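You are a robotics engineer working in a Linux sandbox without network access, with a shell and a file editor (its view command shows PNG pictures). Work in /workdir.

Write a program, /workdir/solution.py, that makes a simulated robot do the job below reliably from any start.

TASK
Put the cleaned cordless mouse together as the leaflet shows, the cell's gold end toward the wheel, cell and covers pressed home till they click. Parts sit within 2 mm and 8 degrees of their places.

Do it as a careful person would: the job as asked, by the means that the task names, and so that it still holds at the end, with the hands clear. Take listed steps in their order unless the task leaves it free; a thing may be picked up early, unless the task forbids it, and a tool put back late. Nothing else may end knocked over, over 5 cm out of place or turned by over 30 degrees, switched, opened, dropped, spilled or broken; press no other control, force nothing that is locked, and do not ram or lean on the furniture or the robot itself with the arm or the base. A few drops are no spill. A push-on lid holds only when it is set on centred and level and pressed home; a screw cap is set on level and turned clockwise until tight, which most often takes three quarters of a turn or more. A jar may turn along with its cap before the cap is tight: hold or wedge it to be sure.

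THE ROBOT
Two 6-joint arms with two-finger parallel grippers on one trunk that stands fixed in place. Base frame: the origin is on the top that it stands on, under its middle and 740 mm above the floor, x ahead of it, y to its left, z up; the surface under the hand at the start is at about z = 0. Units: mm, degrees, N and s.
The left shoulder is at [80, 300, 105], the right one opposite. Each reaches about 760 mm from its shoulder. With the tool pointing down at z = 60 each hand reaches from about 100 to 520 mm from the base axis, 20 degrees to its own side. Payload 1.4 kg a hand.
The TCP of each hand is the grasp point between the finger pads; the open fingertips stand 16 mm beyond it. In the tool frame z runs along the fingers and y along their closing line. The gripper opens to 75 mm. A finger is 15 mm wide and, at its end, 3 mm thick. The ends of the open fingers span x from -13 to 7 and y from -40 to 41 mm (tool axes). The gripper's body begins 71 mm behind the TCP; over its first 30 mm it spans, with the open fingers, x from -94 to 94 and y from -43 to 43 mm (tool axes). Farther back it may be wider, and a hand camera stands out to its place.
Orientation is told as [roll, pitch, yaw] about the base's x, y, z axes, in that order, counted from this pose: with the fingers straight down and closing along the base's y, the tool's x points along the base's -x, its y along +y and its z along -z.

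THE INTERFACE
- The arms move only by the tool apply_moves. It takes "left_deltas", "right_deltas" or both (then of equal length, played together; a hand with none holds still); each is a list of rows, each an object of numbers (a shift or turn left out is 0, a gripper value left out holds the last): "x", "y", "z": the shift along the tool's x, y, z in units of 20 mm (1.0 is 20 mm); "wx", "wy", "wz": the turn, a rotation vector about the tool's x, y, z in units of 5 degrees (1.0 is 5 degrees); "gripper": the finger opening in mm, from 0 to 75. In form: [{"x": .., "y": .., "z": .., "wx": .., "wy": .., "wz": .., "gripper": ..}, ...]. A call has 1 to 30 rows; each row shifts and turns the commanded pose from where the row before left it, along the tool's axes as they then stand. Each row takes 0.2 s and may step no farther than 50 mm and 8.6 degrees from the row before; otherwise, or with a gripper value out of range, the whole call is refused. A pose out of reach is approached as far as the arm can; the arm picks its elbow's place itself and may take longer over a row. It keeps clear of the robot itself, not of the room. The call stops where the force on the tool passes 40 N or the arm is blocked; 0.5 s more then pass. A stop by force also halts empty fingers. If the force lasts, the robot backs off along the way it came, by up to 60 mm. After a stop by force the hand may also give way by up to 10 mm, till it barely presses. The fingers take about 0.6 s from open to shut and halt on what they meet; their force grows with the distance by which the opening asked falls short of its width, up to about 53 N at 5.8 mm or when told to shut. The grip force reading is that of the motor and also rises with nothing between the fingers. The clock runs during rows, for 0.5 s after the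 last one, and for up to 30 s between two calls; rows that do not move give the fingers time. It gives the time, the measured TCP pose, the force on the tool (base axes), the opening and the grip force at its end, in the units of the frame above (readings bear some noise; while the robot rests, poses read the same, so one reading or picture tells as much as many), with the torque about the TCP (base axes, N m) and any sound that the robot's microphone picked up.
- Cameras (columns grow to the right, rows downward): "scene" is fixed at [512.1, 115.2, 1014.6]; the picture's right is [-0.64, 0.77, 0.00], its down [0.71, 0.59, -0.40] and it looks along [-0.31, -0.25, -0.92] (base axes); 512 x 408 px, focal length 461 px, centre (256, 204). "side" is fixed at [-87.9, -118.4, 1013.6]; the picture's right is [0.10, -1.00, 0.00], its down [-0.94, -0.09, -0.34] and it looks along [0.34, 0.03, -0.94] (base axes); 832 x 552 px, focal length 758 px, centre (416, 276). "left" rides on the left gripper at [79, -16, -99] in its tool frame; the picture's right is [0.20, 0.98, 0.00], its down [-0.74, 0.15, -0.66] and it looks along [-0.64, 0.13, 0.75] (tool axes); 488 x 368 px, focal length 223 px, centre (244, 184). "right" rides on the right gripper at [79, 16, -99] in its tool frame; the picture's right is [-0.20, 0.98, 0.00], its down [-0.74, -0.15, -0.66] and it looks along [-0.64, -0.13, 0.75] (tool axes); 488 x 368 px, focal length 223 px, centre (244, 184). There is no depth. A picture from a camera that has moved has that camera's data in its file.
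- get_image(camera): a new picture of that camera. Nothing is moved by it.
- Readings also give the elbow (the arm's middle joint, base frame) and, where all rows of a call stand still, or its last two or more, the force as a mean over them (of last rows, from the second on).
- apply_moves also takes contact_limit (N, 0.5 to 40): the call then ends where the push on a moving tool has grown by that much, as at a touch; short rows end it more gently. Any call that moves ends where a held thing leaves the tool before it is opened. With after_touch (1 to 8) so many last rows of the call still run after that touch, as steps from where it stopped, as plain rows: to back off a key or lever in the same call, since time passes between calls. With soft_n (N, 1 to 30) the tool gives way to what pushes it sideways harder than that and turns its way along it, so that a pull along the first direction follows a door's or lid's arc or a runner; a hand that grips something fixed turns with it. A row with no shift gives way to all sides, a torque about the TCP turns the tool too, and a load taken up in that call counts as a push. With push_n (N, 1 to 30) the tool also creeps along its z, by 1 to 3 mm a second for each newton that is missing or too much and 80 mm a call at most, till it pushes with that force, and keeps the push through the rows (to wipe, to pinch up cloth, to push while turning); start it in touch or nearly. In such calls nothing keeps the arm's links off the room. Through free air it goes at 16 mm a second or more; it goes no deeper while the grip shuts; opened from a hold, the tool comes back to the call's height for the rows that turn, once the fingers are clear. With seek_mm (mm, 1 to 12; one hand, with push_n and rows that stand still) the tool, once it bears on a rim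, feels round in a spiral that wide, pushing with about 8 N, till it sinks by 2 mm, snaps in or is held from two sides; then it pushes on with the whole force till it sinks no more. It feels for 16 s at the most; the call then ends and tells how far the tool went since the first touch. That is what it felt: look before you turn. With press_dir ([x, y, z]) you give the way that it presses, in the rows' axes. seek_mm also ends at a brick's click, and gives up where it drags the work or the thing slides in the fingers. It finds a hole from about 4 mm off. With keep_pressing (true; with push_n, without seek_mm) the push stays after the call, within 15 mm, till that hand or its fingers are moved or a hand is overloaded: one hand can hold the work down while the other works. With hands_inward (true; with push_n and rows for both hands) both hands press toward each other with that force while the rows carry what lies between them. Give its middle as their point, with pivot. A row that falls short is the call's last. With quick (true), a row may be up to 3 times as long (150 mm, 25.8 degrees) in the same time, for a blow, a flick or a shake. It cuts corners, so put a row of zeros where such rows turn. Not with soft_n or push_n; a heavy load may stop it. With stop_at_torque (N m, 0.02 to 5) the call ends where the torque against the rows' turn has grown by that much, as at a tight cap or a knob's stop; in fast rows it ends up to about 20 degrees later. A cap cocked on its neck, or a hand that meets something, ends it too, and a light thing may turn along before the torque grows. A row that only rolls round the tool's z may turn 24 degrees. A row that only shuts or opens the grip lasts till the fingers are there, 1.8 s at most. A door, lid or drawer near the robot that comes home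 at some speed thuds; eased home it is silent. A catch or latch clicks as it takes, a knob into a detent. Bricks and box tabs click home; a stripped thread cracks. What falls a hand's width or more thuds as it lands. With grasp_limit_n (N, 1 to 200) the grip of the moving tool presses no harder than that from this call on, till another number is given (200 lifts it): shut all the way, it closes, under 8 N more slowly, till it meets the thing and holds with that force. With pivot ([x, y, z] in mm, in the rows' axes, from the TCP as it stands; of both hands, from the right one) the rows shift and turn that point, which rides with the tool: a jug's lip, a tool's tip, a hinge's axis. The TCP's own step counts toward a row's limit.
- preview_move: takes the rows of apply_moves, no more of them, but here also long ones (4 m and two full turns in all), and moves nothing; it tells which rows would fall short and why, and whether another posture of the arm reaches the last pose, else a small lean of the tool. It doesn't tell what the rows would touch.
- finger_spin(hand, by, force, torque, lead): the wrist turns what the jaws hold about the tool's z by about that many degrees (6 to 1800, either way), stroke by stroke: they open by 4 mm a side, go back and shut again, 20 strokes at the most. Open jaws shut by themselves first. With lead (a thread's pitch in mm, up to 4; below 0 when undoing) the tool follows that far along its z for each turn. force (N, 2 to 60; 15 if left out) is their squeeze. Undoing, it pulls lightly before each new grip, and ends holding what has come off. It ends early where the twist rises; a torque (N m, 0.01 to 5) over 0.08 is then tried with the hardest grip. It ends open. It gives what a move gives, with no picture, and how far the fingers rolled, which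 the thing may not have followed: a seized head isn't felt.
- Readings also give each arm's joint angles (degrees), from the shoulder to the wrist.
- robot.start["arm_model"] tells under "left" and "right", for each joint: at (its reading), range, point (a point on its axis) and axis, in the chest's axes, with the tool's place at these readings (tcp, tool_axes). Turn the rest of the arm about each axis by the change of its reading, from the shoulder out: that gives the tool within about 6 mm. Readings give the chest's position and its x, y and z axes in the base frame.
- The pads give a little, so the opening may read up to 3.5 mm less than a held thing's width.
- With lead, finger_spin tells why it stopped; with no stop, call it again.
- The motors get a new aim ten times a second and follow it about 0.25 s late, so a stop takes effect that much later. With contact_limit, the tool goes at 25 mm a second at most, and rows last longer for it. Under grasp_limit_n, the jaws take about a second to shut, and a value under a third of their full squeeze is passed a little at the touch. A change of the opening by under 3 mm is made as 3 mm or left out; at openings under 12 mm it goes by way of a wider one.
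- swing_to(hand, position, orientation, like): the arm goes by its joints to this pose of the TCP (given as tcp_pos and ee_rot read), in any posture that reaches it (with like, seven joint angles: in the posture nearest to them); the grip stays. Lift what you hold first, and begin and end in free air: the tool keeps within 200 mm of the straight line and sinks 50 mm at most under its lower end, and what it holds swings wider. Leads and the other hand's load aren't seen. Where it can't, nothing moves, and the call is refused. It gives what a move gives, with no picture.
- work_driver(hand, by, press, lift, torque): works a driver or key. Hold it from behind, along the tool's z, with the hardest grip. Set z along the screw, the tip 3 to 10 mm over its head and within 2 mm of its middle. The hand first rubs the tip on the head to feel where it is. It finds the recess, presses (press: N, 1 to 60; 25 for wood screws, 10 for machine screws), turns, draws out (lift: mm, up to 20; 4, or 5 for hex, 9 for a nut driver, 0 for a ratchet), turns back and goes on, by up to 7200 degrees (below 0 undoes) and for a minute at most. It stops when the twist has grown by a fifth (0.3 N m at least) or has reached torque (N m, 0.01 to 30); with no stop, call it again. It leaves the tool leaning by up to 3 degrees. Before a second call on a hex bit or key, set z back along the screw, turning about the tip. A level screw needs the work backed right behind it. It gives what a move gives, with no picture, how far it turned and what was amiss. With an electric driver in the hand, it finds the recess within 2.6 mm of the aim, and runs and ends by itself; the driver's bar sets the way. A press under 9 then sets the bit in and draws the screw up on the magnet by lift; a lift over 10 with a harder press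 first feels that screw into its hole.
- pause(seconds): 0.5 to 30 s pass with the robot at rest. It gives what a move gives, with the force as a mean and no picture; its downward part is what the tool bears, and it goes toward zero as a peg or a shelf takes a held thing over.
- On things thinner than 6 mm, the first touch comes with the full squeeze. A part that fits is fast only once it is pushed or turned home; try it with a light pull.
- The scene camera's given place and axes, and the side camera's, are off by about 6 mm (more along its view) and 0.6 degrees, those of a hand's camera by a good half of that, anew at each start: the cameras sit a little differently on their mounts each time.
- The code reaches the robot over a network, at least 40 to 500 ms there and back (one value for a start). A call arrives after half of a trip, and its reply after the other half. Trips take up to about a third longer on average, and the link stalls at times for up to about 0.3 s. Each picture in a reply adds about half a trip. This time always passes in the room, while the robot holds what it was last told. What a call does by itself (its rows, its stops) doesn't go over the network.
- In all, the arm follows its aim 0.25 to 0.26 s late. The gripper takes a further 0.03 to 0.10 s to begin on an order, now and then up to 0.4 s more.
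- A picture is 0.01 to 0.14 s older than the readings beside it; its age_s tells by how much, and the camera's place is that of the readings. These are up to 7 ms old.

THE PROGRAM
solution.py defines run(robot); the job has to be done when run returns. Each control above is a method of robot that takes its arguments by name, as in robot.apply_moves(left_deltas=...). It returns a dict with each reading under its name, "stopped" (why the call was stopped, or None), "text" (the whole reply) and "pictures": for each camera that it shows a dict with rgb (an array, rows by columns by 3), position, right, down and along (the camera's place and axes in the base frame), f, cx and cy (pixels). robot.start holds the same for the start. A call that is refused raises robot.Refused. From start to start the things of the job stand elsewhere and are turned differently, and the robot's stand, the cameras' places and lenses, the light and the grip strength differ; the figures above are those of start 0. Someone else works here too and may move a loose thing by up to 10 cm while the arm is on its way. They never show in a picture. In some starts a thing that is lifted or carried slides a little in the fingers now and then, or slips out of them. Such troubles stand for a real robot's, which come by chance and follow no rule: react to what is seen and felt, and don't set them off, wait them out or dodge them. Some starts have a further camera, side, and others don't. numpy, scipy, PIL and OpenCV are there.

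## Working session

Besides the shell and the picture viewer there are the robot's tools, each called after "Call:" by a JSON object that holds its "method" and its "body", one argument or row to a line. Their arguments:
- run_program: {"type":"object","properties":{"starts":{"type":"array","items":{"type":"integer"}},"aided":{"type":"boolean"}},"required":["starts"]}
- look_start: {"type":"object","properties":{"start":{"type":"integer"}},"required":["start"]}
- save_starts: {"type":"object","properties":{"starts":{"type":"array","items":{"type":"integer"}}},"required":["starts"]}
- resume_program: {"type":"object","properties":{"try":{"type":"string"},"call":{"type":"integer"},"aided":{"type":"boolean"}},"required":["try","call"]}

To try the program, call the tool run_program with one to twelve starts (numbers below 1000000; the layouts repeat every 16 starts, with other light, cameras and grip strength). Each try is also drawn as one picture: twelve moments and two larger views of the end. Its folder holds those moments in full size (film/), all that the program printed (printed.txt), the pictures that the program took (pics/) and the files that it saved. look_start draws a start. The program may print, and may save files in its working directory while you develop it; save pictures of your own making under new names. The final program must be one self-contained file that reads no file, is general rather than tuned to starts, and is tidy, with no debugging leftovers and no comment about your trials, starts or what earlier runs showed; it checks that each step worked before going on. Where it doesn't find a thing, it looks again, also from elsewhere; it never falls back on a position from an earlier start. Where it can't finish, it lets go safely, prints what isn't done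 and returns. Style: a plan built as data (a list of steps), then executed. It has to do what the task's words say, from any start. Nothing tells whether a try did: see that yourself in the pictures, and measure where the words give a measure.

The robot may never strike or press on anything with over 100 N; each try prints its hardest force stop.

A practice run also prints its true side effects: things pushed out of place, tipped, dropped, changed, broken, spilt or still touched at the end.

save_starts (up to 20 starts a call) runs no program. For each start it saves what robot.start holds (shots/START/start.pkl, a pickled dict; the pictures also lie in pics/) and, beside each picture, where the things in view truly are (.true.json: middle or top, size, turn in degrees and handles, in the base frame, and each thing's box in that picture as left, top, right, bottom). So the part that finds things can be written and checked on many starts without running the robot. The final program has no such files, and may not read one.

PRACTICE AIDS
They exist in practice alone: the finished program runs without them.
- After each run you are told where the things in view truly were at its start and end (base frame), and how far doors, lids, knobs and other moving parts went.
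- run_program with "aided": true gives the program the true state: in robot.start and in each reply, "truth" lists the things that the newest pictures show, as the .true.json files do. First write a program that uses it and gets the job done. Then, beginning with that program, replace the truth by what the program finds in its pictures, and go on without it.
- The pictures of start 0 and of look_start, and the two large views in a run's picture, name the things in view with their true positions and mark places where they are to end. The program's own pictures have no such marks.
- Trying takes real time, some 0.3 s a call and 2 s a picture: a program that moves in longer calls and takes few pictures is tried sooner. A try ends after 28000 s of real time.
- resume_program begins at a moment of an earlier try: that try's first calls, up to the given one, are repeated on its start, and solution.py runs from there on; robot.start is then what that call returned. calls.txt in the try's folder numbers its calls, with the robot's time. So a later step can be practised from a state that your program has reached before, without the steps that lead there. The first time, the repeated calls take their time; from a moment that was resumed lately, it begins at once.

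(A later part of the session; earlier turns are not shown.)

```bash
cd /workdir/dev; cat p1_geometry.py p2_models.py
```

```text
"""Puts a cordless mouse together: board, wheel, cell, button cover and palm cover into the shell.

The scene camera tells roughly where the parts lie. A hand's camera then fits a model of each part
to its picture, and the arm is corrected until the part in the fingers is over its seat. Lengths
are in mm, angles in degrees, forces in N.
"""
import copy
import itertools
from collections import Counter, namedtuple
from dataclasses import dataclass, replace

import cv2
import numpy as np
from scipy.spatial import ConvexHull, cKDTree
from scipy.spatial.transform import Rotation


class Trouble(Exception):
    """A step went wrong in a way that another attempt may put right."""


# ---------------------------------------------------------------- poses (4 x 4 matrices)

def pose(rotation=np.eye(3), position=(0, 0, 0)):
    matrix = np.eye(4)
    matrix[:3, :3], matrix[:3, 3] = rotation, position
    return matrix


def turn(x=0, y=0, z=0):
    """The pose that is turned by this rotation vector."""
    return pose(cv2.Rodrigues(np.radians(np.array([x, y, z], float)))[0])


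def shift(x=0, y=0, z=0):
    return pose(position=(x, y, z))


def flat(x, y, z, yaw):
    return shift(x, y, z) @ turn(z=yaw)


def inverse(matrix):
    return pose(matrix[:3, :3].T, -matrix[:3, :3].T @ matrix[:3, 3])


def apply(matrix, points):
    return np.asarray(points, float) @ matrix[:3, :3].T + matrix[:3, 3]


def twist(step):
    return shift(*step[:3]) @ turn(*step[3:])


def untwist(matrix):
    return np.r_[matrix[:3, 3], Rotation.from_matrix(matrix[:3, :3]).as_rotvec(degrees=True)]


def gap(start, end):
    """Shift and rotation vector from one pose to another, along the base's axes."""
    return np.r_[end[:3, 3] - start[:3, 3], untwist(end @ inverse(start))[3:]]


def yaw_of(matrix):
    return np.degrees(np.arctan2(matrix[1, 0] - matrix[0, 1], matrix[0, 0] + matrix[1, 1]))


def pitch_of(tool):
    """By how much a hand is tipped about its fingers' closing line; the camera's side up is positive."""
    return np.degrees(np.arctan2(tool[2, 0], -tool[2, 2]))


def levelled(place):
    return flat(*place[:3, 3], yaw_of(place))


def wrap(angle):
    return (angle + 180) % 360 - 180


def length(vectors):
    return np.linalg.norm(vectors, axis=-1)


def unit(vectors):
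    return vectors / np.maximum(length(vectors), 1e-9)[..., None]


def lattice(*axes):
    return np.stack(np.meshgrid(*axes), -1).astype(float)


# ---------------------------------------------------------------- shapes

TABLE, SHELL, BLACK, FINGER, WHITE, CIRCUIT, GOLD, BLUE, RED, STEEL, GREY, BRIGHT, SHADE = STUFFS = range(13)


class Model:
    """A solid made of convex pieces, each given as (corners, stuff)."""

    def __init__(self, pieces):
        self.pieces = pieces
        points, planes, edges, owners = [], [], [], []
        for number, (corners, _) in enumerate(pieces):
            hull = ConvexHull(corners)
            faces, face = np.unique(hull.equations.round(4), axis=0, return_inverse=True)
            face = face.ravel() + len(planes)
            for i, (triangle, beside) in enumerate(zip(hull.simplices + len(points), hull.neighbors)):
                edges += [(triangle[k - 1], triangle[k - 2], face[i], face[j])
                          for k, j in enumerate(beside) if j > i and face[i] != face[j]]
            owners += [number] * len(faces)
            points += list(hull.points)
            planes += list(faces)
        self.points, self.planes, self.edges, self.owners = map(np.array, (points, planes, edges, owners))
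        self.stuffs = np.array([stuff for _, stuff in pieces])
        self.sharp = (self.planes[self.edges[:, 2], :3] * self.planes[self.edges[:, 3], :3]).sum(1) < 0.85

    def heights(self, eye):
        """How far the eye stands in front of each face."""
        return self.planes[:, :3] @ eye + self.planes[:, 3]

    def cast(self, eye, rays):
        """For each ray, one over the depth at which it meets the solid (0: never) and the stuff there."""
        heights = self.heights(eye)
        heights[abs(heights) < 1e-6] = -1e-6
        scaled = (-self.planes[:, :3] / heights[:, None]).astype(np.float32)
        entry, leave = np.zeros((2, len(self.pieces), len(rays)), np.float32)
        for bound, faces, extreme in ((entry, heights > 0, np.minimum), (leave, heights < 0, np.maximum)):
            pieces, first = np.unique(self.owners[faces], return_index=True)
            bound[pieces] = extreme.reduceat(rays.astype(np.float32) @ scaled[faces].T, first, axis=1).T
        nearness = np.where(entry > np.maximum(leave, 0), entry, 0)
        return nearness.max(0), self.stuffs[nearness.argmax(0)]


def box(xs, ys, zs):
    return list(itertools.product(xs, ys, zs))


def lathe(axis, profile, at=(0, 0, 0), sides=24):
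    """A round solid about the x, y or z axis, from pairs of radius and place along that axis."""
    angles = np.linspace(0, 2 * np.pi, sides, endpoint=False)
    ring = np.c_[np.cos(angles), np.sin(angles)]
    return np.vstack([np.insert(radius * ring, axis, along, axis=1) for radius, along in profile]) + at


def outline(inset, z, count=49):
    """The mouse's oval outline; the first half of its points goes round the front."""
    angles = np.linspace(0, 2 * np.pi, count)
    ring = np.c_[np.cos(angles), np.sin(angles)]
    ring /= (abs(ring) ** 2.6).sum(1, keepdims=True) ** (1 / 2.6)
    return np.c_[ring * (27 - inset, 54 - inset), np.full(count, z)]


def wall(corners, sections, stuff):
    rings = [outline(inset, z) for inset, z in corners]
    return [(np.vstack([ring[k:k + 2] for ring in rings]), stuff) for k in range(sections)]


def mirrored(pieces):
    return pieces + [(np.multiply(corners, (-1, 1, 1)), stuff) for corners, stuff in pieces]


def moved(pieces, place):
    return [(apply(place, corners), stuff) for corners, stuff in pieces]


def shell_pieces():
    return [(np.vstack([outline(1, 0), outline(0, 1.5), outline(0, 5)]), SHELL),
            *wall([(2.5, 4.9), (4.5, 9.9), (4.65, 9.9), (4.65, 4.9)], 48, SHELL),
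            *mirrored([(lathe(2, [(1.5, 1), (1.5, 9.5), (0.5, 12.2)], (10, 12, 0), 12), SHELL),
                       (box((7.55, 10), (-5, -1), (5, 15.3)), SHELL),
                       (box((7.55, 10), (-40, -36), (5, 15.3)), SHELL)]),
            (box((-4.5, 4.5), (6, 7), (5, 18.9)), GOLD),
            (box((-4.5, 4.5), (-48.3, -47.5), (5, 18.9)), STEEL),
            (box((11.9, 18.1), (-8.8, -7.4), (5, 5.1)), WHITE),
            (box((14.3, 15.7), (-11.2, -5), (5, 5.1)), WHITE),
            (box((12, 17.8), (-31.8, -29), (5, 5.1)), WHITE)]


def board_pieces():
    horns = [(box((4.6, 7.9), (inner, outer), (11.9, 13.7)) + box((6, 7.9), (flare, outer), (16,)), WHITE)
             for inner, flare, outer in ((2.05, 0, -1.5), (5.95, 8, 9.5))]
    return [(box((-15, 15), (-15, 15), (0, 1.45)), CIRCUIT),
            (box((-4, 4), (-14, -9.2), (1.45, 3.6)), BLACK),
            *mirrored([(lathe(2, [(4.3, 1.45), (4.3, 1.5)], (10, -10, 0)), WHITE),
                       (lathe(2, [(2.15, 1.45), (2.15, 1.55)], (10, -10, 0)), CIRCUIT),
                       (box((4.6, 7.9), (-1.5, 9.5), (1.45, 11.9)), WHITE), *horns,
                       (box((9.35, 14.5), (1, 13), (1.45, 7.2)), BLACK),
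                       (box((10.8, 13.2), (8.8, 10.4), (7.2, 7.9)), RED)])]


def wheel_pieces():
    return [(lathe(0, [(10.8, -3.5), (12, -2), (12, 2), (10.8, 3.5)], sides=36), BLACK),
            (lathe(0, [(8.5, -3.6), (8.5, 3.6)]), WHITE),
            (lathe(0, [(1.5, -8.5), (1.5, 8.5)], sides=16), WHITE)]


def cell_pieces():
    return [(lathe(1, [(7.15, -25), (7.15, 9.2)], sides=32), BLUE),
            (lathe(1, [(7.15, 9.2), (7.15, 24)], sides=32), GOLD),
            (lathe(1, [(2.4, 24), (2.4, 25.2)], sides=16), STEEL)]


def button_cover_pieces():
    def half_width(y):
        return 27 * (1 - (y / 54) ** 2.6) ** (1 / 2.6)

    def roof(x, y):
        ridge = (12.8 + 2.2 * y / 54) * (1 - y / 54)
        return x, y, 16.6 + ridge * max(1 - (abs(x) / half_width(y)) ** 2.44, 0) ** 0.48

    rows = 54 * np.sin(np.linspace(0, 1.44, 13))
    button = [roof(5.3 + (half_width(y) - 5.3) * part, y)
              for y in rows for part in (0, 0.3, 0.55, 0.72, 0.85, 0.94, 0.985, 1)]
    strips = [([roof(x, y) for x in (-5.3, 5.3) for y in ends] + box((-5.3, 5.3), ends, (16.6,)), GREY)
              for ends in ((0, 13), (39.5, 53.6))]
    pieces = (wall([(0, 0), (2, 0), (0, 16.6), (2, 16.6)], 24, BLACK) + strips
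              + mirrored([(button + box((5.3,), rows, (16.6,)), BLACK)]))
    return moved(pieces, shift(y=-26.9))


def palm_cover_pieces():
    rim = outline(0, 0)[:25]
    lengthwise = (rim[:, 1] / 54) ** 2
    dome = [np.c_[rim[:, :2] * size, 17 + 12.1 * ((1 - lengthwise) * (1 - size ** 2.74) ** 0.55
                                                  + lengthwise * (1 - size ** 3.3) ** 0.58)]
            for size in (1, 0.985, 0.95, 0.89, 0.8, 0.68, 0.52, 0.3, 0)]
    pieces = wall([(0, 0), (2, 0), (0, 17), (2, 17)], 24, RED) + [(np.vstack(dome), RED)]
    return moved(pieces, flat(0, 26.9, 0, 180))


def finger_model(opening, last=-56):
    """Both fingers in the tool's frame, from their tips back to the given z."""
    sections = [box((-3.5, 5.7), (0.1, 2.3), (14.9,)), box((-5.8, 6.7), (0.1, 2.8), (13.4,)),
                box((-17.5, 6.7), (0.1, 5.1), (0.2,)), box((-29, 6.7), (0.9, 7.4), (-12.7,)),
                box((-17.6 + 0.9 * last, 6.7), (0.1 - 0.06 * last, 2.1 - 0.42 * last), (last,))]
    finger = moved([(sum(sections[:4], []), FINGER), (sum(sections[3:], []), FINGER)], shift(y=opening / 2))
    return Model(finger + [(corners * (1, -1, 1), stuff) for corners, stuff in finger])


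DOWN = np.diag([-1.0, 1.0, -1.0, 1.0])   # the tool with its fingers straight down
FINGERTIPS = np.array([1.0, 0.0, 15.0])  # the middle of the fingers' end in the tool's frame
PADS = shift(z=12)                       # about where a part swings between them
HAND = Model([(box((-94, 6), (-46, 46), (-76, -60)), BLACK)])   # the gripper's body in the tool's frame
TRUNK = Model([(lathe(2, [(44, 0), (44, 70)]), BLACK)])
LEAFLET = Model([(box((0, 193), (-210, 210), (0,)) + box((135,), (-210, 210), (265,)), WHITE)])

# A way to hold a part: the camera toward its nose (side 1) or tail (-1), the hand tipped about the
# fingers' closing line by pitch, and that line turned out of square by slant and out of level by lean.
Way = namedtuple('Way', 'arm side pitch slant lean', defaults=(0, 0, 0))


def squared(way):
    """The way in which a part that is taken out of square comes to be held."""
    return way._replace(slant=90 * round(way.slant / 90), lean=0)


@dataclass(eq=False)
class Part:
    """A part as it lies on the table. The fingers close along its x axis; its nose is at +y."""
    name: str
    model: Model
    rest: float                     # height of its origin over the table
    seats: list                     # its poses in the shell, any of which will do
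    grip: tuple                     # where the fingertips go
    width: float                    # between the fingers
    squeeze: float
    way_in: tuple = ()              # stations down to the seat: offset along y, height, allowed error
    pitches: tuple = (-11, 0, 11)   # the hand's least, best and greatest pitch at the seat
    view: float = 0                 # how much better its seat is seen from the nose than from the tail
    askew: tuple = ()               # slants and leans at which it may be taken, only to be laid elsewhere
    slack: float = 13               # by how much the fingers open to let it go
    thumb: float = None             # if it clicks home: the fingers' opening for pressing on its top
    spin: int = None                # the axis about which it looks the same
    hollow: bool = False            # whether it roofs the table under it over
    onward: tuple = None            # if it has to be turned over: its next lie, and that one's pose

    def __post_init__(self):
        self.clicks = self.thumb is not None
        low, high = self.model.points.min(0), self.model.points.max(0)
        self.top, self.bounds = high[2], Model([(box(*zip(low, high)), BLACK)])
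        footprint = ConvexHull(self.model.points[:, :2])
        self.radius, self.rim = np.sqrt(footprint.volume / np.pi), self.model.points[footprint.vertices] * (1, 1, 0)
        shade = [(np.vstack([self.rim * (0.94, 0.94, 0) + (0, 0, z) for z in (0, 0.05)]), SHADE)]
        self.lying = Model(self.model.pieces + shade) if self.hollow else self.model
        rays = lattice(np.arange(-60, 60), np.arange(-60, 60), [-1000]).reshape(-1, 3)
        nearness, stuffs = self.model.cast(np.array([0, 0, 1000]), rays)
        self.mix = np.bincount(stuffs[nearness > 0], minlength=len(STUFFS)) / (nearness > 0).sum()

    def spread(self, *values):
        """Uncertainties of its pose, less the turn that cannot be seen."""
        return np.where(np.arange(-3, 3) == (np.nan if self.spin is None else self.spin), 0.01, values)

    def hold(self, way):
        """The tool's pose in the part's frame."""
        slope = np.sin(np.radians(way.pitch))
        lead = max(12 * slope, 6 * slope) * way.side
        return (flat(*self.grip, way.slant) @ shift(0, lead, 5.5 * abs(slope) + abs(way.lean) / 7) @ turn(y=way.lean)
                @ turn(z=-90 * way.side) @ DOWN @ turn(y=way.pitch) @ shift(*-FINGERTIPS))

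    def span(self, way):
        """How wide the part is between fingers that hold it so."""
        sine, cosine = np.sin(np.radians(abs(way.slant))), np.cos(np.radians(way.slant))
        return min((self.width + 14 * sine) / cosine, self.width * cosine + np.ptp(self.rim[:, 1]) * sine)

    def opening(self, way):
        """How far the fingers open to come down round the part."""
        return min(75, self.span(way) + 17)

    def on_table(self, place):
        return flat(*place[:2, 3], self.rest, yaw_of(place))

    def upsets(self, *steps, **changes):
        """The lies of this part when it is tipped further and further over, each given as a rotation and
        the point of the part to take it by. Each is righted by way of the one before."""
        lies, onward, before = [], self, np.eye(4)
        for rotation, grip in steps:
            lie = rotation @ shift(z=-self.top / 2)
            lie = shift(z=-apply(lie, self.model.points)[:, 2].min()) @ lie
            onward = replace(self, model=Model(moved(self.model.pieces, lie)), seats=[], askew=(), hollow=False,
                             grip=apply(lie, grip), onward=(onward, lie @ inverse(before)), **changes)
            lies, before = lies + [onward], lie
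        return lies


MOUSE = Part('mouse', Model(shell_pieces()), 0, [], (0, -4, 2), 54, 20, askew=((20, 0),))
BOARD = Part('board', Model(board_pieces()), 0, [shift(0, 22, 5)], (0, 4, 11.5), 15.8, 18,
             ((2.2, 21, 1.2), (0.2, 10.5, 0.6)), (-11, 10, 21), view=-6,
             askew=((18, 0), (32, 0), (0, 14), (18, 14)))
WHEEL = Part('wheel', Model(wheel_pieces()), 12, [flat(0, 26, 18.5, yaw) for yaw in (0, 180)], (0, 0, 4.8), 7, 18,
             ((0, 18.5, 0.7),), (-11, 10, 21), spin=0, askew=((20, 0), (0, 14), (20, 14), (90, 0)))
CELL = Part('cell', Model(cell_pieces()), 7.25, [shift(0, -20.8, 13)], (0, 0, -3.8), 14.5, 30,
            ((0, 17, 0.6),), (-6, 19, 21), view=6, thumb=0, spin=1,
            askew=((20, 0), (38, 0), (0, 15), (20, 15), (90, 0)))
COVER_ASKEW = ((22, 0), (22, 8), (90, 0))
BUTTON_COVER = Part('button cover', Model(button_cover_pieces()), 0, [shift(0, 27, 5)], (0, -15, 7), 54, 25,
                    ((0, 26, 2.5), (0.2, 9, 0.7)), view=-40, thumb=22, hollow=True, askew=COVER_ASKEW)
PALM_COVER = Part('palm cover', Model(palm_cover_pieces()), 0, [shift(0, -27, 5)], (0, 15, 7), 54, 25,
                  ((-4, 33, 2), (-0.3, 9, 0.7)), view=40, thumb=22, hollow=True, askew=COVER_ASKEW)
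# A wheel that has fallen over leans on its axle. It is taken by its rim and tipped upright.
FALLEN_WHEEL = Part('wheel', Model(moved(wheel_pieces(), turn(x=28) @ turn(y=-90))), 8.2,
                    [flat(0, 26, 18.5, yaw) @ turn(x=90 - 28) for yaw in (90, -90)], (0, 0, -6), 24, 18,
                    ((0, 18.5, 0.7),), (-36, 28, 36), slack=7, askew=((24, 0), (66, 0), (90, 0)))
PARTS = (MOUSE, BOARD, WHEEL, CELL, BUTTON_COVER, PALM_COVER)
OTHER_LIES = (FALLEN_WHEEL,
              *BUTTON_COVER.upsets((turn(x=90), (0, -17, 13)), (turn(x=192), (0, -13, 11))),
              *PALM_COVER.upsets((turn(x=-90), (0, 17, 13)), (turn(x=-188), (0, 13, 11))))
# The board's plain underside is easily mistaken for a shadow, so it is looked for last.
RARE_LIES = tuple(BOARD.upsets((turn(x=133), (0, -2, 5)), (turn(x=180), (0, 0, 6)), width=30))
```

```bash
cd /workdir/dev; cat p3_vision.py
```

```text
# ---------------------------------------------------------------- seeing

# Each stuff's tone: brightness, red over green and blue over green, as logarithms relative to the
# table in the same picture. Rows: stuff, mean tone, spread.
TONES = [(TABLE, (-.3, 0, -.01), (.42, .06, .05)), (SHELL, (-.8, .23, .15), (.45, .09, .07)),
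         (SHELL, (-2, .17, .1), (.5, .12, .1)), (BLACK, (-1.15, .21, .11), (.4, .11, .09)),
         (BLACK, (-2.2, .15, .05), (.5, .15, .13)), (FINGER, (-1.35, .18, .06), (.38, .11, .08)),
         (WHITE, (0, .26, .08), (.45, .09, .07)), (WHITE, (-.8, .22, .03), (.35, .08, .06)),
         (CIRCUIT, (-.85, -.12, -.12), (.4, .2, .14)), (CIRCUIT, (-1.9, -.25, -.22), (.5, .2, .15)),
         (GOLD, (-.6, .47, -.7), (.6, .15, .3)), (GOLD, (-1.9, .2, -.6), (.4, .2, .3)),
         (BLUE, (-1.3, -.06, .6), (.8, .2, .25)), (RED, (-.8, 1.25, .08), (.6, .45, .13)),
         (RED, (-.12, .62, .15), (.22, .11, .06)),
         (STEEL, (-.5, .24, .1), (.7, .12, .12)), (GREY, (-.65, .23, .15), (.45, .09, .07)),
         (BRIGHT, (0, .2, .1), (.4, .5, .4)), (SHADE, (-1.5, .1, -.02), (.8, .2, .1))]
COLOURS = np.array([(118, 160, 136), (72, 77, 77), (45, 49, 47), (36, 42, 37), (170, 175, 160), (50, 80, 58),
                    (150, 126, 45), (33, 50, 85), (140, 40, 37), (105, 108, 100), (78, 84, 83),
                    (140, 160, 145), (45, 58, 48)], float)
SHADES = np.array([(1 / 3, 1, 0), (1 / 3, -1, -1.5), (1 / 3, 0, 1.5)])  # colour to lightness and two hues
LOOKS = COLOURS / COLOURS[TABLE] @ SHADES
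BLUR = 0.4  # pixels by which an outline may look wider or narrower than it is
WORK_X, WORK_Y = np.arange(-20, 560, 2.0), np.arange(-490, 490, 2.0)  # the stretch of table that is searched


@dataclass(eq=False)
class Body:
    """A model at a pose, with the pose that is expected of it and by how much it may differ."""
    model: Model
    pose: np.ndarray
    spread: np.ndarray = None
    expected: np.ndarray = None
    fit: float = 0.0        # the share of its edges that the picture bears out


Match = namedtuple('Match', 'score body part')
NO_MATCH = Match(0.0, None, None)


def best_of(matches):
    return max(matches, key=lambda match: match.score, default=NO_MATCH)


class Shot:
    """A picture, its camera's pose, and the known bodies that stand in the way."""

    def __init__(self, picture, camera=None, blockers=(), background=TABLE):
        self.rgb = picture['rgb'].astype(np.float32)
        self.focal, self.centre = picture['f'], np.array([picture['cx'], picture['cy']]) - 0.5
        self.camera = self.told_camera(picture) if camera is None else camera
        self.blockers, self.background = list(blockers), background
        self.table = self.table_colour()
        self.agreement = self.agreements(cv2.GaussianBlur(self.rgb, (0, 0), 0.6))
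        grey = cv2.GaussianBlur(self.rgb.mean(2), (0, 0), 0.7)
        contrast = abs(grey / (cv2.medianBlur(grey.astype(np.uint8), 25) + 1.0) - 1)
        self.occupied = np.maximum(1 - self.agreement[TABLE], np.clip(5 * contrast - 0.5, 0, 1)).astype(np.float32)
        self.shades = ((self.rgb + 4) / self.table @ SHADES).astype(np.float32)
        self.visible = np.ones(self.rgb.shape[:2], np.float32)
        for body in blockers:
            self.hide(body)

    @staticmethod
    def told_camera(picture):
        axes = np.array([picture['right'], picture['down'], picture['along']]).T
        return pose(Rotation.from_matrix(axes).as_matrix(), picture['position'])

    def table_colour(self):
        colours = cv2.blur(self.rgb, (5, 5))[::3, ::3].reshape(-1, 3) + 4
        red, blue = np.log(colours[:, ::2] / colours[:, 1:2]).T
        green = colours[(red < -0.17) & (red > -0.8) & (blue < 0.1) & (blue > -0.5) & (colours[:, 1] > 60)]
        if len(green) < 50:
            raise Trouble('the table is not in view')
        low, high = np.percentile(green[:, 1], [50, 90])
        return np.median(green[(green[:, 1] >= low) & (green[:, 1] <= high)], axis=0)

    def tones(self, colours):
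        red, green, blue = np.moveaxis(np.log((np.maximum(colours, 0) + 4) / self.table), -1, 0)
        return np.stack([(red + green + blue) / 3, red - green, blue - green], -1)

    def agreements(self, colours):
        """For each stuff, from 0 to 1, how well the colours agree with it."""
        tones = self.tones(colours)
        misfit = np.full((len(STUFFS),) + tones.shape[:-1], np.inf, np.float32)
        for stuff, mean, spread in TONES:
            misfit[stuff] = np.minimum(misfit[stuff], (((tones - mean) / spread) ** 2).sum(-1))
        return 1 / (1 + (np.maximum(misfit - 0.6 * misfit[:BRIGHT].min(0), 0) / 6) ** 2)

    def hide(self, body):
        for corners, _ in body.model.pieces:
            corners = apply(inverse(self.camera) @ body.pose, corners)
            if corners[:, 2].min() > 5:
                hull = cv2.convexHull(self.pixels(corners).round().astype(np.int32))
                cv2.fillConvexPoly(self.visible, hull, 0)

    def pixels(self, points):
        """Where points, given in the camera's frame, show in the picture."""
        return self.centre + self.focal * points[..., :2] / np.maximum(points[..., 2:], 1)

    def read(self, layer, points):
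        """The values of a layer of the picture at a grid of points in the base frame."""
        pixels = self.pixels(apply(inverse(self.camera), points))
        return cv2.remap(layer, pixels.astype(np.float32), None, cv2.INTER_LINEAR)

    def cast(self, bodies, pixels):
        rays = np.c_[(pixels - self.centre) / self.focal, np.ones(len(pixels))]
        nearness, stuffs = np.zeros(len(rays)), np.full(len(rays), self.background)
        for body in bodies:
            camera = inverse(body.pose) @ self.camera
            near, stuff = body.model.cast(camera[:3, 3], rays @ camera[:3, :3].T)
            nearness, stuffs = np.maximum(nearness, near), np.where(near > nearness, stuff, stuffs)
        return nearness, stuffs

    def slide(self, body, reach, others=()):
        """Shifts a body across the view, by up to reach, to where its colours agree best with the
        picture and the table shows all round it. Gives the agreement, from 0 to 1."""
        seen = inverse(self.camera) @ body.pose
        corners = self.pixels(apply(seen, body.model.points))
        step = max(np.ptp(corners, axis=0).max() / 44, 0.4)
        size = (np.ptp(corners, axis=0) / step).astype(int) + 9
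        origin = corners.min(0) - 4 * step
        grid = origin + step * lattice(range(size[0]), range(size[1]))
        nearness, stuffs = (layer.reshape(size[::-1]) for layer in self.cast([body], grid.reshape(-1, 2)))
        inside = nearness > 0
        around = (cv2.dilate(inside.astype(np.uint8), np.ones((7, 7))) > 0) & ~inside
        if others:
            near, stuff = (layer.reshape(size[::-1]) for layer in self.cast(others, grid.reshape(-1, 2)))
            inside, stuffs = inside & (near < nearness), np.where(near > nearness, stuff, stuffs)
        weights = np.where(inside, np.bincount(stuffs[inside], minlength=len(STUFFS))[stuffs] + 4.0, np.inf) ** -0.5
        weights = 0.65 * weights / max(weights.sum(), 1e-6) + 0.35 * around / max(around.sum(), 1)

        cells = int(reach * self.focal / max(seen[2, 3], 30) / step)
        window = origin + step * lattice(range(-cells, size[0] + cells), range(-cells, size[1] + cells))

        def correlate(layer, mask):
            layer = cv2.remap(layer, window.astype(np.float32), None, cv2.INTER_LINEAR)
            return cv2.matchTemplate(layer, mask.astype(np.float32), cv2.TM_CCORR)

        shown = correlate(self.visible, weights)
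        agreed = sum(correlate(self.agreement[stuff] * self.visible, weights * (stuffs == stuff))
                     for stuff in np.unique(stuffs)) / (0.85 * shown + 0.15)
        area = (inside | around) / max((inside | around).sum(), 1)
        look = cv2.GaussianBlur(LOOKS[stuffs], (0, 0), 0.5 / step)
        look -= (look * area[..., None]).sum((0, 1))
        shades, shown = self.shades * self.visible[..., None], correlate(self.visible, area) + 1e-3
        variance = correlate((self.shades * shades).sum(2), area) + correlate(self.visible, area * (look ** 2).sum(2))
        covariance = correlate(shades, look * area[..., None])
        for k in range(3):
            seen_sum, look_sum = correlate(shades[..., k], area), correlate(self.visible, area * look[..., k])
            variance -= (seen_sum ** 2 + look_sum ** 2) / shown
            covariance -= seen_sum * look_sum / shown
        alike = 2 * covariance / (variance + 0.003)
        scores = (agreed + alike) / 2
        _, best, _, at = cv2.minMaxLoc(scores)
        offset = (np.array(at) - cells) * step * seen[2, 3] / self.focal
        body.pose = shift(*self.camera[:3, :2] @ offset) @ body.pose
        return best

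    def edges(self, body, scene, creases):
        """Points on the body's edges that should show: in its own frame, as pixels, the way across
        the edge, the stuffs on the two sides, and the side (1, -1 or 0) on which the surface falls away."""
        model, seen = body.model, inverse(self.camera) @ body.pose
        one, other = (model.heights(inverse(seen)[:3, 3]) > 0)[model.edges[:, 2:].T]
        ends = model.points[model.edges[(one != other) | (one & other & model.sharp & creases), :2]]
        lines = np.diff(self.pixels(apply(seen, ends)), axis=1)[:, 0]
        reached = np.cumsum(length(lines))
        stops = np.arange(0.5, reached[-1], max(1, reached[-1] / 2500))
        which = np.searchsorted(reached, stops)
        left = ((reached[which] - stops) / length(lines)[which])[:, None]
        points = ends[which, 0] * left + ends[which, 1] * (1 - left)
        pixels, depth = self.pixels(apply(seen, points)), apply(seen, points)[:, 2]
        across = unit(lines[which, ::-1] * (1, -1))
        nearness, stuffs = (layer.reshape(4, -1) for layer in self.cast(
            scene, np.vstack([pixels + offset * across for offset in (-0.03, 0.03, -0.8, 0.8)])))
        depths = 1 / np.maximum(nearness[:2], 1e-6)
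        bend = abs(nearness[2:].sum(0) - nearness[:2].sum(0)) * depth * self.focal
        outward = np.sign(depths[1] - depths[0]) * (np.ptp(depths, axis=0) > 0.7)
        real = (stuffs[0] != stuffs[1]) | creases & ((outward != 0) | (bend > 0.4))
        real &= ~np.isin(stuffs[:2], (TABLE, SHADE)).all(0)
        keep = (real & (depths.max(0) > depth - 0.3) & (stuffs[:2] == stuffs[2:]).all(0)
                & (pixels > 3).all(1) & (pixels < np.subtract(self.rgb.shape[1::-1], 4)).all(1))
        return points[keep], pixels[keep], across[keep], stuffs[:2, keep], outward[keep]

    def offsets(self, pixels, across, stuffs, reach):
        """How far across each expected edge the picture has one between those stuffs, and how surely."""
        offsets = np.arange(-4 * reach - 8, 4 * reach + 9) / 4
        line = pixels[:, None] + across[:, None] * offsets[:, None]
        colours = sum(cv2.remap(self.rgb, (line + side * across[:, None, ::-1] * (1, -1)).astype(np.float32),
                                None, cv2.INTER_CUBIC, borderMode=cv2.BORDER_REPLICATE)
                      for side in (-0.7, 0, 0.7)) / 3
        rows, offsets = np.arange(len(pixels)), offsets[8:-8]
        before, after = self.agreements(colours)[stuffs, rows]
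        agreed = np.maximum(before[:, :-16], before[:, 3:-13]) * np.maximum(after[:, 16:], after[:, 13:-3])
        change = colours[:, 10:-6] - colours[:, 6:-10]
        contrast, strength = COLOURS[stuffs[1]] - COLOURS[stuffs[0]], length(change)
        faint = length(contrast) < 40
        right_way = faint[:, None] | ((unit(change) * unit(contrast)[:, None]).sum(-1) > -0.1)
        peaks = strength * right_way * (strength >= np.roll(strength, 1, 1)) * (strength > np.roll(strength, -1, 1))
        best = 1 + (np.sqrt(peaks) * agreed * np.exp(-(offsets / reach) ** 2 * 0.8))[:, 1:-1].argmax(1)
        left, middle, right = (strength[rows, best + k] for k in (-1, 0, 1))
        found = offsets[best] + np.clip(0.5 * (left - right) / np.minimum(left - 2 * middle + right, -1e-6), -1, 1) / 4
        return found, np.clip((peaks[rows, best] - 5) / 25, 0, 1) * agreed[rows, best] * np.where(faint, 0.5, 1), faint

    def fit(self, bodies, reaches=(4, 3, 2, 1.5, 1.5)):
        """Adjusts the bodies' poses until their edges lie on the picture's."""
        for body in bodies:
            body.expected = body.pose if body.expected is None else body.expected
        for reach, body in itertools.product(reaches, bodies):
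            points, pixels, across, stuffs, outward = self.edges(body, bodies + self.blockers, reach < 3)
            if len(points) < 12:
                body.fit = 0.0
                continue
            found, sure, faint = self.offsets(pixels, across, stuffs, reach)
            seen = inverse(self.camera) @ body.pose
            spots = apply(seen, points)
            slope = np.c_[across, -(across * spots[:, :2]).sum(1) / spots[:, 2]] * self.focal / spots[:, 2:]
            slope = slope @ seen[:3, :3]
            slopes = np.c_[slope, np.radians(np.cross(points, slope)), outward]
            prior, back = np.r_[body.spread, BLUR] ** -2.0, np.r_[untwist(inverse(body.pose) @ body.expected), 0]
            step = np.zeros(7)
            for scale in np.maximum(0.3, reach / 3 * 0.7 ** np.arange(6)):
                weights = sure / (1 + ((found - slopes @ step) / scale) ** 2) ** 2 / scale ** 2 / 3
                information = slopes.T @ (slopes * weights[:, None]) + np.diag(prior)
                step = np.linalg.solve(information, slopes.T @ (weights * found) + prior * back)
            body.pose = body.pose @ twist(step[:6])
            borne_out = (abs(found - slopes @ step) < 0.7) & (sure > 0.1)
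            body.fit = (borne_out & ~faint).sum() / ((~faint).sum() + 5)

    def spots(self, part, count):
        """The places on the table that look most like a lone thing of the part's size and colours."""
        grid = lattice(WORK_X, WORK_Y, [part.rest + part.top / 2])[:, :, 0]
        size = part.radius / (WORK_X[1] - WORK_X[0])
        radii = length(lattice(*[np.arange(-int(2.2 * size), int(2.2 * size) + 1)] * 2)) / size

        def mean(layer, region):
            return cv2.filter2D(self.read(layer * self.occupied * self.visible, grid), -1, region / region.sum())

        scores = sum(share * np.minimum(mean(self.agreement[stuff], radii < 0.9) / share ** 0.5, 1)
                     for stuff, share in enumerate(part.mix) if share > 0.02)
        scores = scores - 1.2 * mean(1, (radii > 1.5) & (radii < 2.2))
        scores = cv2.GaussianBlur(scores, (0, 0), 0.2 * size)
        peaks = (scores == cv2.dilate(scores, np.ones((int(size) * 2 + 1,) * 2))) & (scores > 0.1)
        return grid[peaks][np.argsort(-scores[peaks])[:count], :2]

    def find(self, part, spots):
        """The best match for the part lying at one of these spots."""
        trials = []
        for x, y in spots:
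            bodies = [Body(part.lying, flat(x, y, part.rest, yaw)) for yaw in range(0, 360, 15)]
            scores = np.array([self.slide(body, 8 + part.radius / 2) for body in bodies])
            peaks = (scores >= np.roll(scores, 1)) & (scores >= np.roll(scores, -1))
            trials += [Match(scores[k], bodies[k], part) for k in np.flatnonzero(peaks)]
        least = max(best_of(trials).score - 0.15, 0.45)
        return best_of(self.refine(part, trial.body, part.spread(8, 8, 5, 2, 2, 10), (4, 3, 2, 1.5, 1.5))
                       for trial in sorted(trials, key=lambda trial: -trial.score)[:5] if trial.score > least)

    def find_near(self, part, place):
        """The best match for the part lying at about this pose."""
        bodies = [Body(part.lying, place @ turn(z=yaw)) for yaw in (-15, -7, 0, 7, 15)]
        body = max(bodies, key=lambda body: self.slide(body, 35))
        return self.refine(part, body, part.spread(8, 8, 8, 3, 3, 10), (6, 4, 3, 2, 1.5, 1.5))

    def drop(self, body, height):
        """Shifts a body along the line of sight to a height. Gives that line's direction."""
        sight = unit(body.pose[:3, 3] - self.camera[:3, 3])
        body.pose = shift(*sight * (height - body.pose[2, 3]) / sight[2]) @ body.pose
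        return sight

    def refine(self, part, body, spread, reaches):
        """Fits a body that lies on the right line of sight, from several depths if the camera is near."""
        sight, best = self.drop(body, part.rest), NO_MATCH
        for depth in (0, -11, 11, -22) if length(body.pose[:3, 3] - self.camera[:3, 3]) < 400 else (0,):
            trial = Body(part.lying, shift(*sight * depth) @ body.pose, spread)
            self.slide(trial, 5)
            self.fit([trial], reaches)
            best = best_of([best, Match(self.rate(trial), trial, part)])
            if best.score > 0.76:
                break
        return best

    def rate(self, body, others=()):
        """How well the picture bears out a fitted body's colours and edges, from 0 to 1."""
        return 0.7 * self.slide(body, 0, others) + 0.3 * body.fit

    def patch(self, body):
        """The pixels of the box round a body, and their rows and columns."""
        corners = self.pixels(apply(inverse(self.camera) @ body.pose, body.model.points))
        low, high = np.clip([corners.min(0), corners.max(0) + 2], (0, 0), self.rgb.shape[1::-1]).astype(int)
        pixels = lattice(range(low[0], high[0]), range(low[1], high[1])).reshape(-1, 2)
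        return pixels, *pixels.astype(int).T[::-1]

    def in_view(self, body):
        pixels, rows, columns = self.patch(body)
        return self.visible[rows, columns].sum() > 0.6 * len(pixels)

    def shows(self, body, others):
        """Whether the picture agrees better with the body being there than with its being away."""
        pixels, rows, columns = self.patch(body)
        there, away = (self.agreement[self.cast(scene + self.blockers, pixels)[1], rows, columns].sum()
                       for scene in (others + [body], others))
        return there > away

    def find_with(self, mouse, part, guess, doubt):
        """Fits the mouse together with a part that has about the guessed pose in the shell.
        Gives the part's match, and the mouse's body."""
        shell = Body(mouse.model, mouse.pose, np.array([3, 3, 3, 1.5, 1.5, 2]))
        self.slide(shell, 8, [Body(part.model, shell.pose @ guess)])
        body = Body(part.model, shell.pose @ guess, part.spread(*np.multiply(doubt, (1.5, 1.5, 1.5, 4, 4, 4))))
        self.fit([shell, body], (4, 3) * doubt + (2, 1.5, 1.5))
        return Match(self.rate(body, [shell]) * self.shows(body, [shell]), body, part), shell

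    def suspects(self, part, mouse):
        """Poses in the shell's frame at which a part may lie, in or by the mouse and at any slant."""
        guesses, height = [], part.rest + 8
        for y in (-36, 0, 36):
            bodies = [Body(part.model, mouse.pose @ flat(0, y, height, yaw) @ turn(*tilt))
                      for yaw in range(0, 360, 20) for tilt in ((0, 0), (24, 0), (-24, 0), (0, 24), (0, -24))]
            for body in sorted(bodies, key=lambda body: -self.slide(body, 42))[:3]:
                self.drop(body, mouse.pose[2, 3] + height)
                self.slide(body, 4)
                guesses.append(inverse(mouse.pose) @ body.pose)
        return guesses

    def absorb(self, body):
        """Wherever a known body shows as it should, it counts from now on as bare table."""
        pixels, rows, columns = self.patch(body)
        stuffs = self.cast([body], pixels)[1]
        borne_out = np.zeros_like(self.visible)
        borne_out[rows, columns] = self.agreement[stuffs, rows, columns] * (stuffs != TABLE)
        borne_out = cv2.morphologyEx(borne_out, cv2.MORPH_CLOSE, np.ones((3, 3)))
        self.agreement *= 1 - 0.7 * borne_out
        self.agreement[TABLE] = np.maximum(self.agreement[TABLE], borne_out)
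        self.occupied *= 1 - borne_out
        self.shades += 0.7 * borne_out[..., None] * (LOOKS[TABLE] - self.shades).astype(np.float32)


def find_leaflet(shot):
    """The leaflet's stand, found by its foot and its lower sides: a list of that body, or an empty one."""
    def edge_points(inset):
        up = np.linspace(15, 110, 6)
        foot = [(inset * 0.45 if inset > 0 else inset, y, max(inset, 0) * 0.89) for y in np.linspace(-195, 195, 22)]
        return np.array(foot + [(0.45 * s, side * (210 - inset), 0.89 * s) for s in up for side in (-1, 1)])

    paper = cv2.dilate(shot.agreement[WHITE] * (1 - shot.agreement[TABLE]), np.ones((3, 3)))

    def search(xs, ys, yaws, inset):
        places = lattice(xs, ys, [0]).reshape(-1, 1, 3)
        scores = [sum(shot.read(layer, places + apply(turn(z=yaw), edge_points(side * inset))).mean(1)
                      for layer, side in ((paper, 1), (shot.agreement[TABLE], -1))) / 2 for yaw in yaws]
        k, i = np.unravel_index(np.argmax(scores), np.shape(scores))
        return scores[k][i], places[i, 0, 0], places[i, 0, 1], yaws[k]

    _, x, y, yaw = search(np.arange(320, 700, 10), np.arange(-420, 420, 14), np.arange(-48, 49, 4), 14)
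    score, x, y, yaw = search(x + np.arange(-20, 21, 2), y + np.arange(-20, 21, 3), yaw + np.arange(-5, 6), 4)
    return [Body(LEAFLET, flat(x, y, 0, yaw))] if score > 0.7 else []
```

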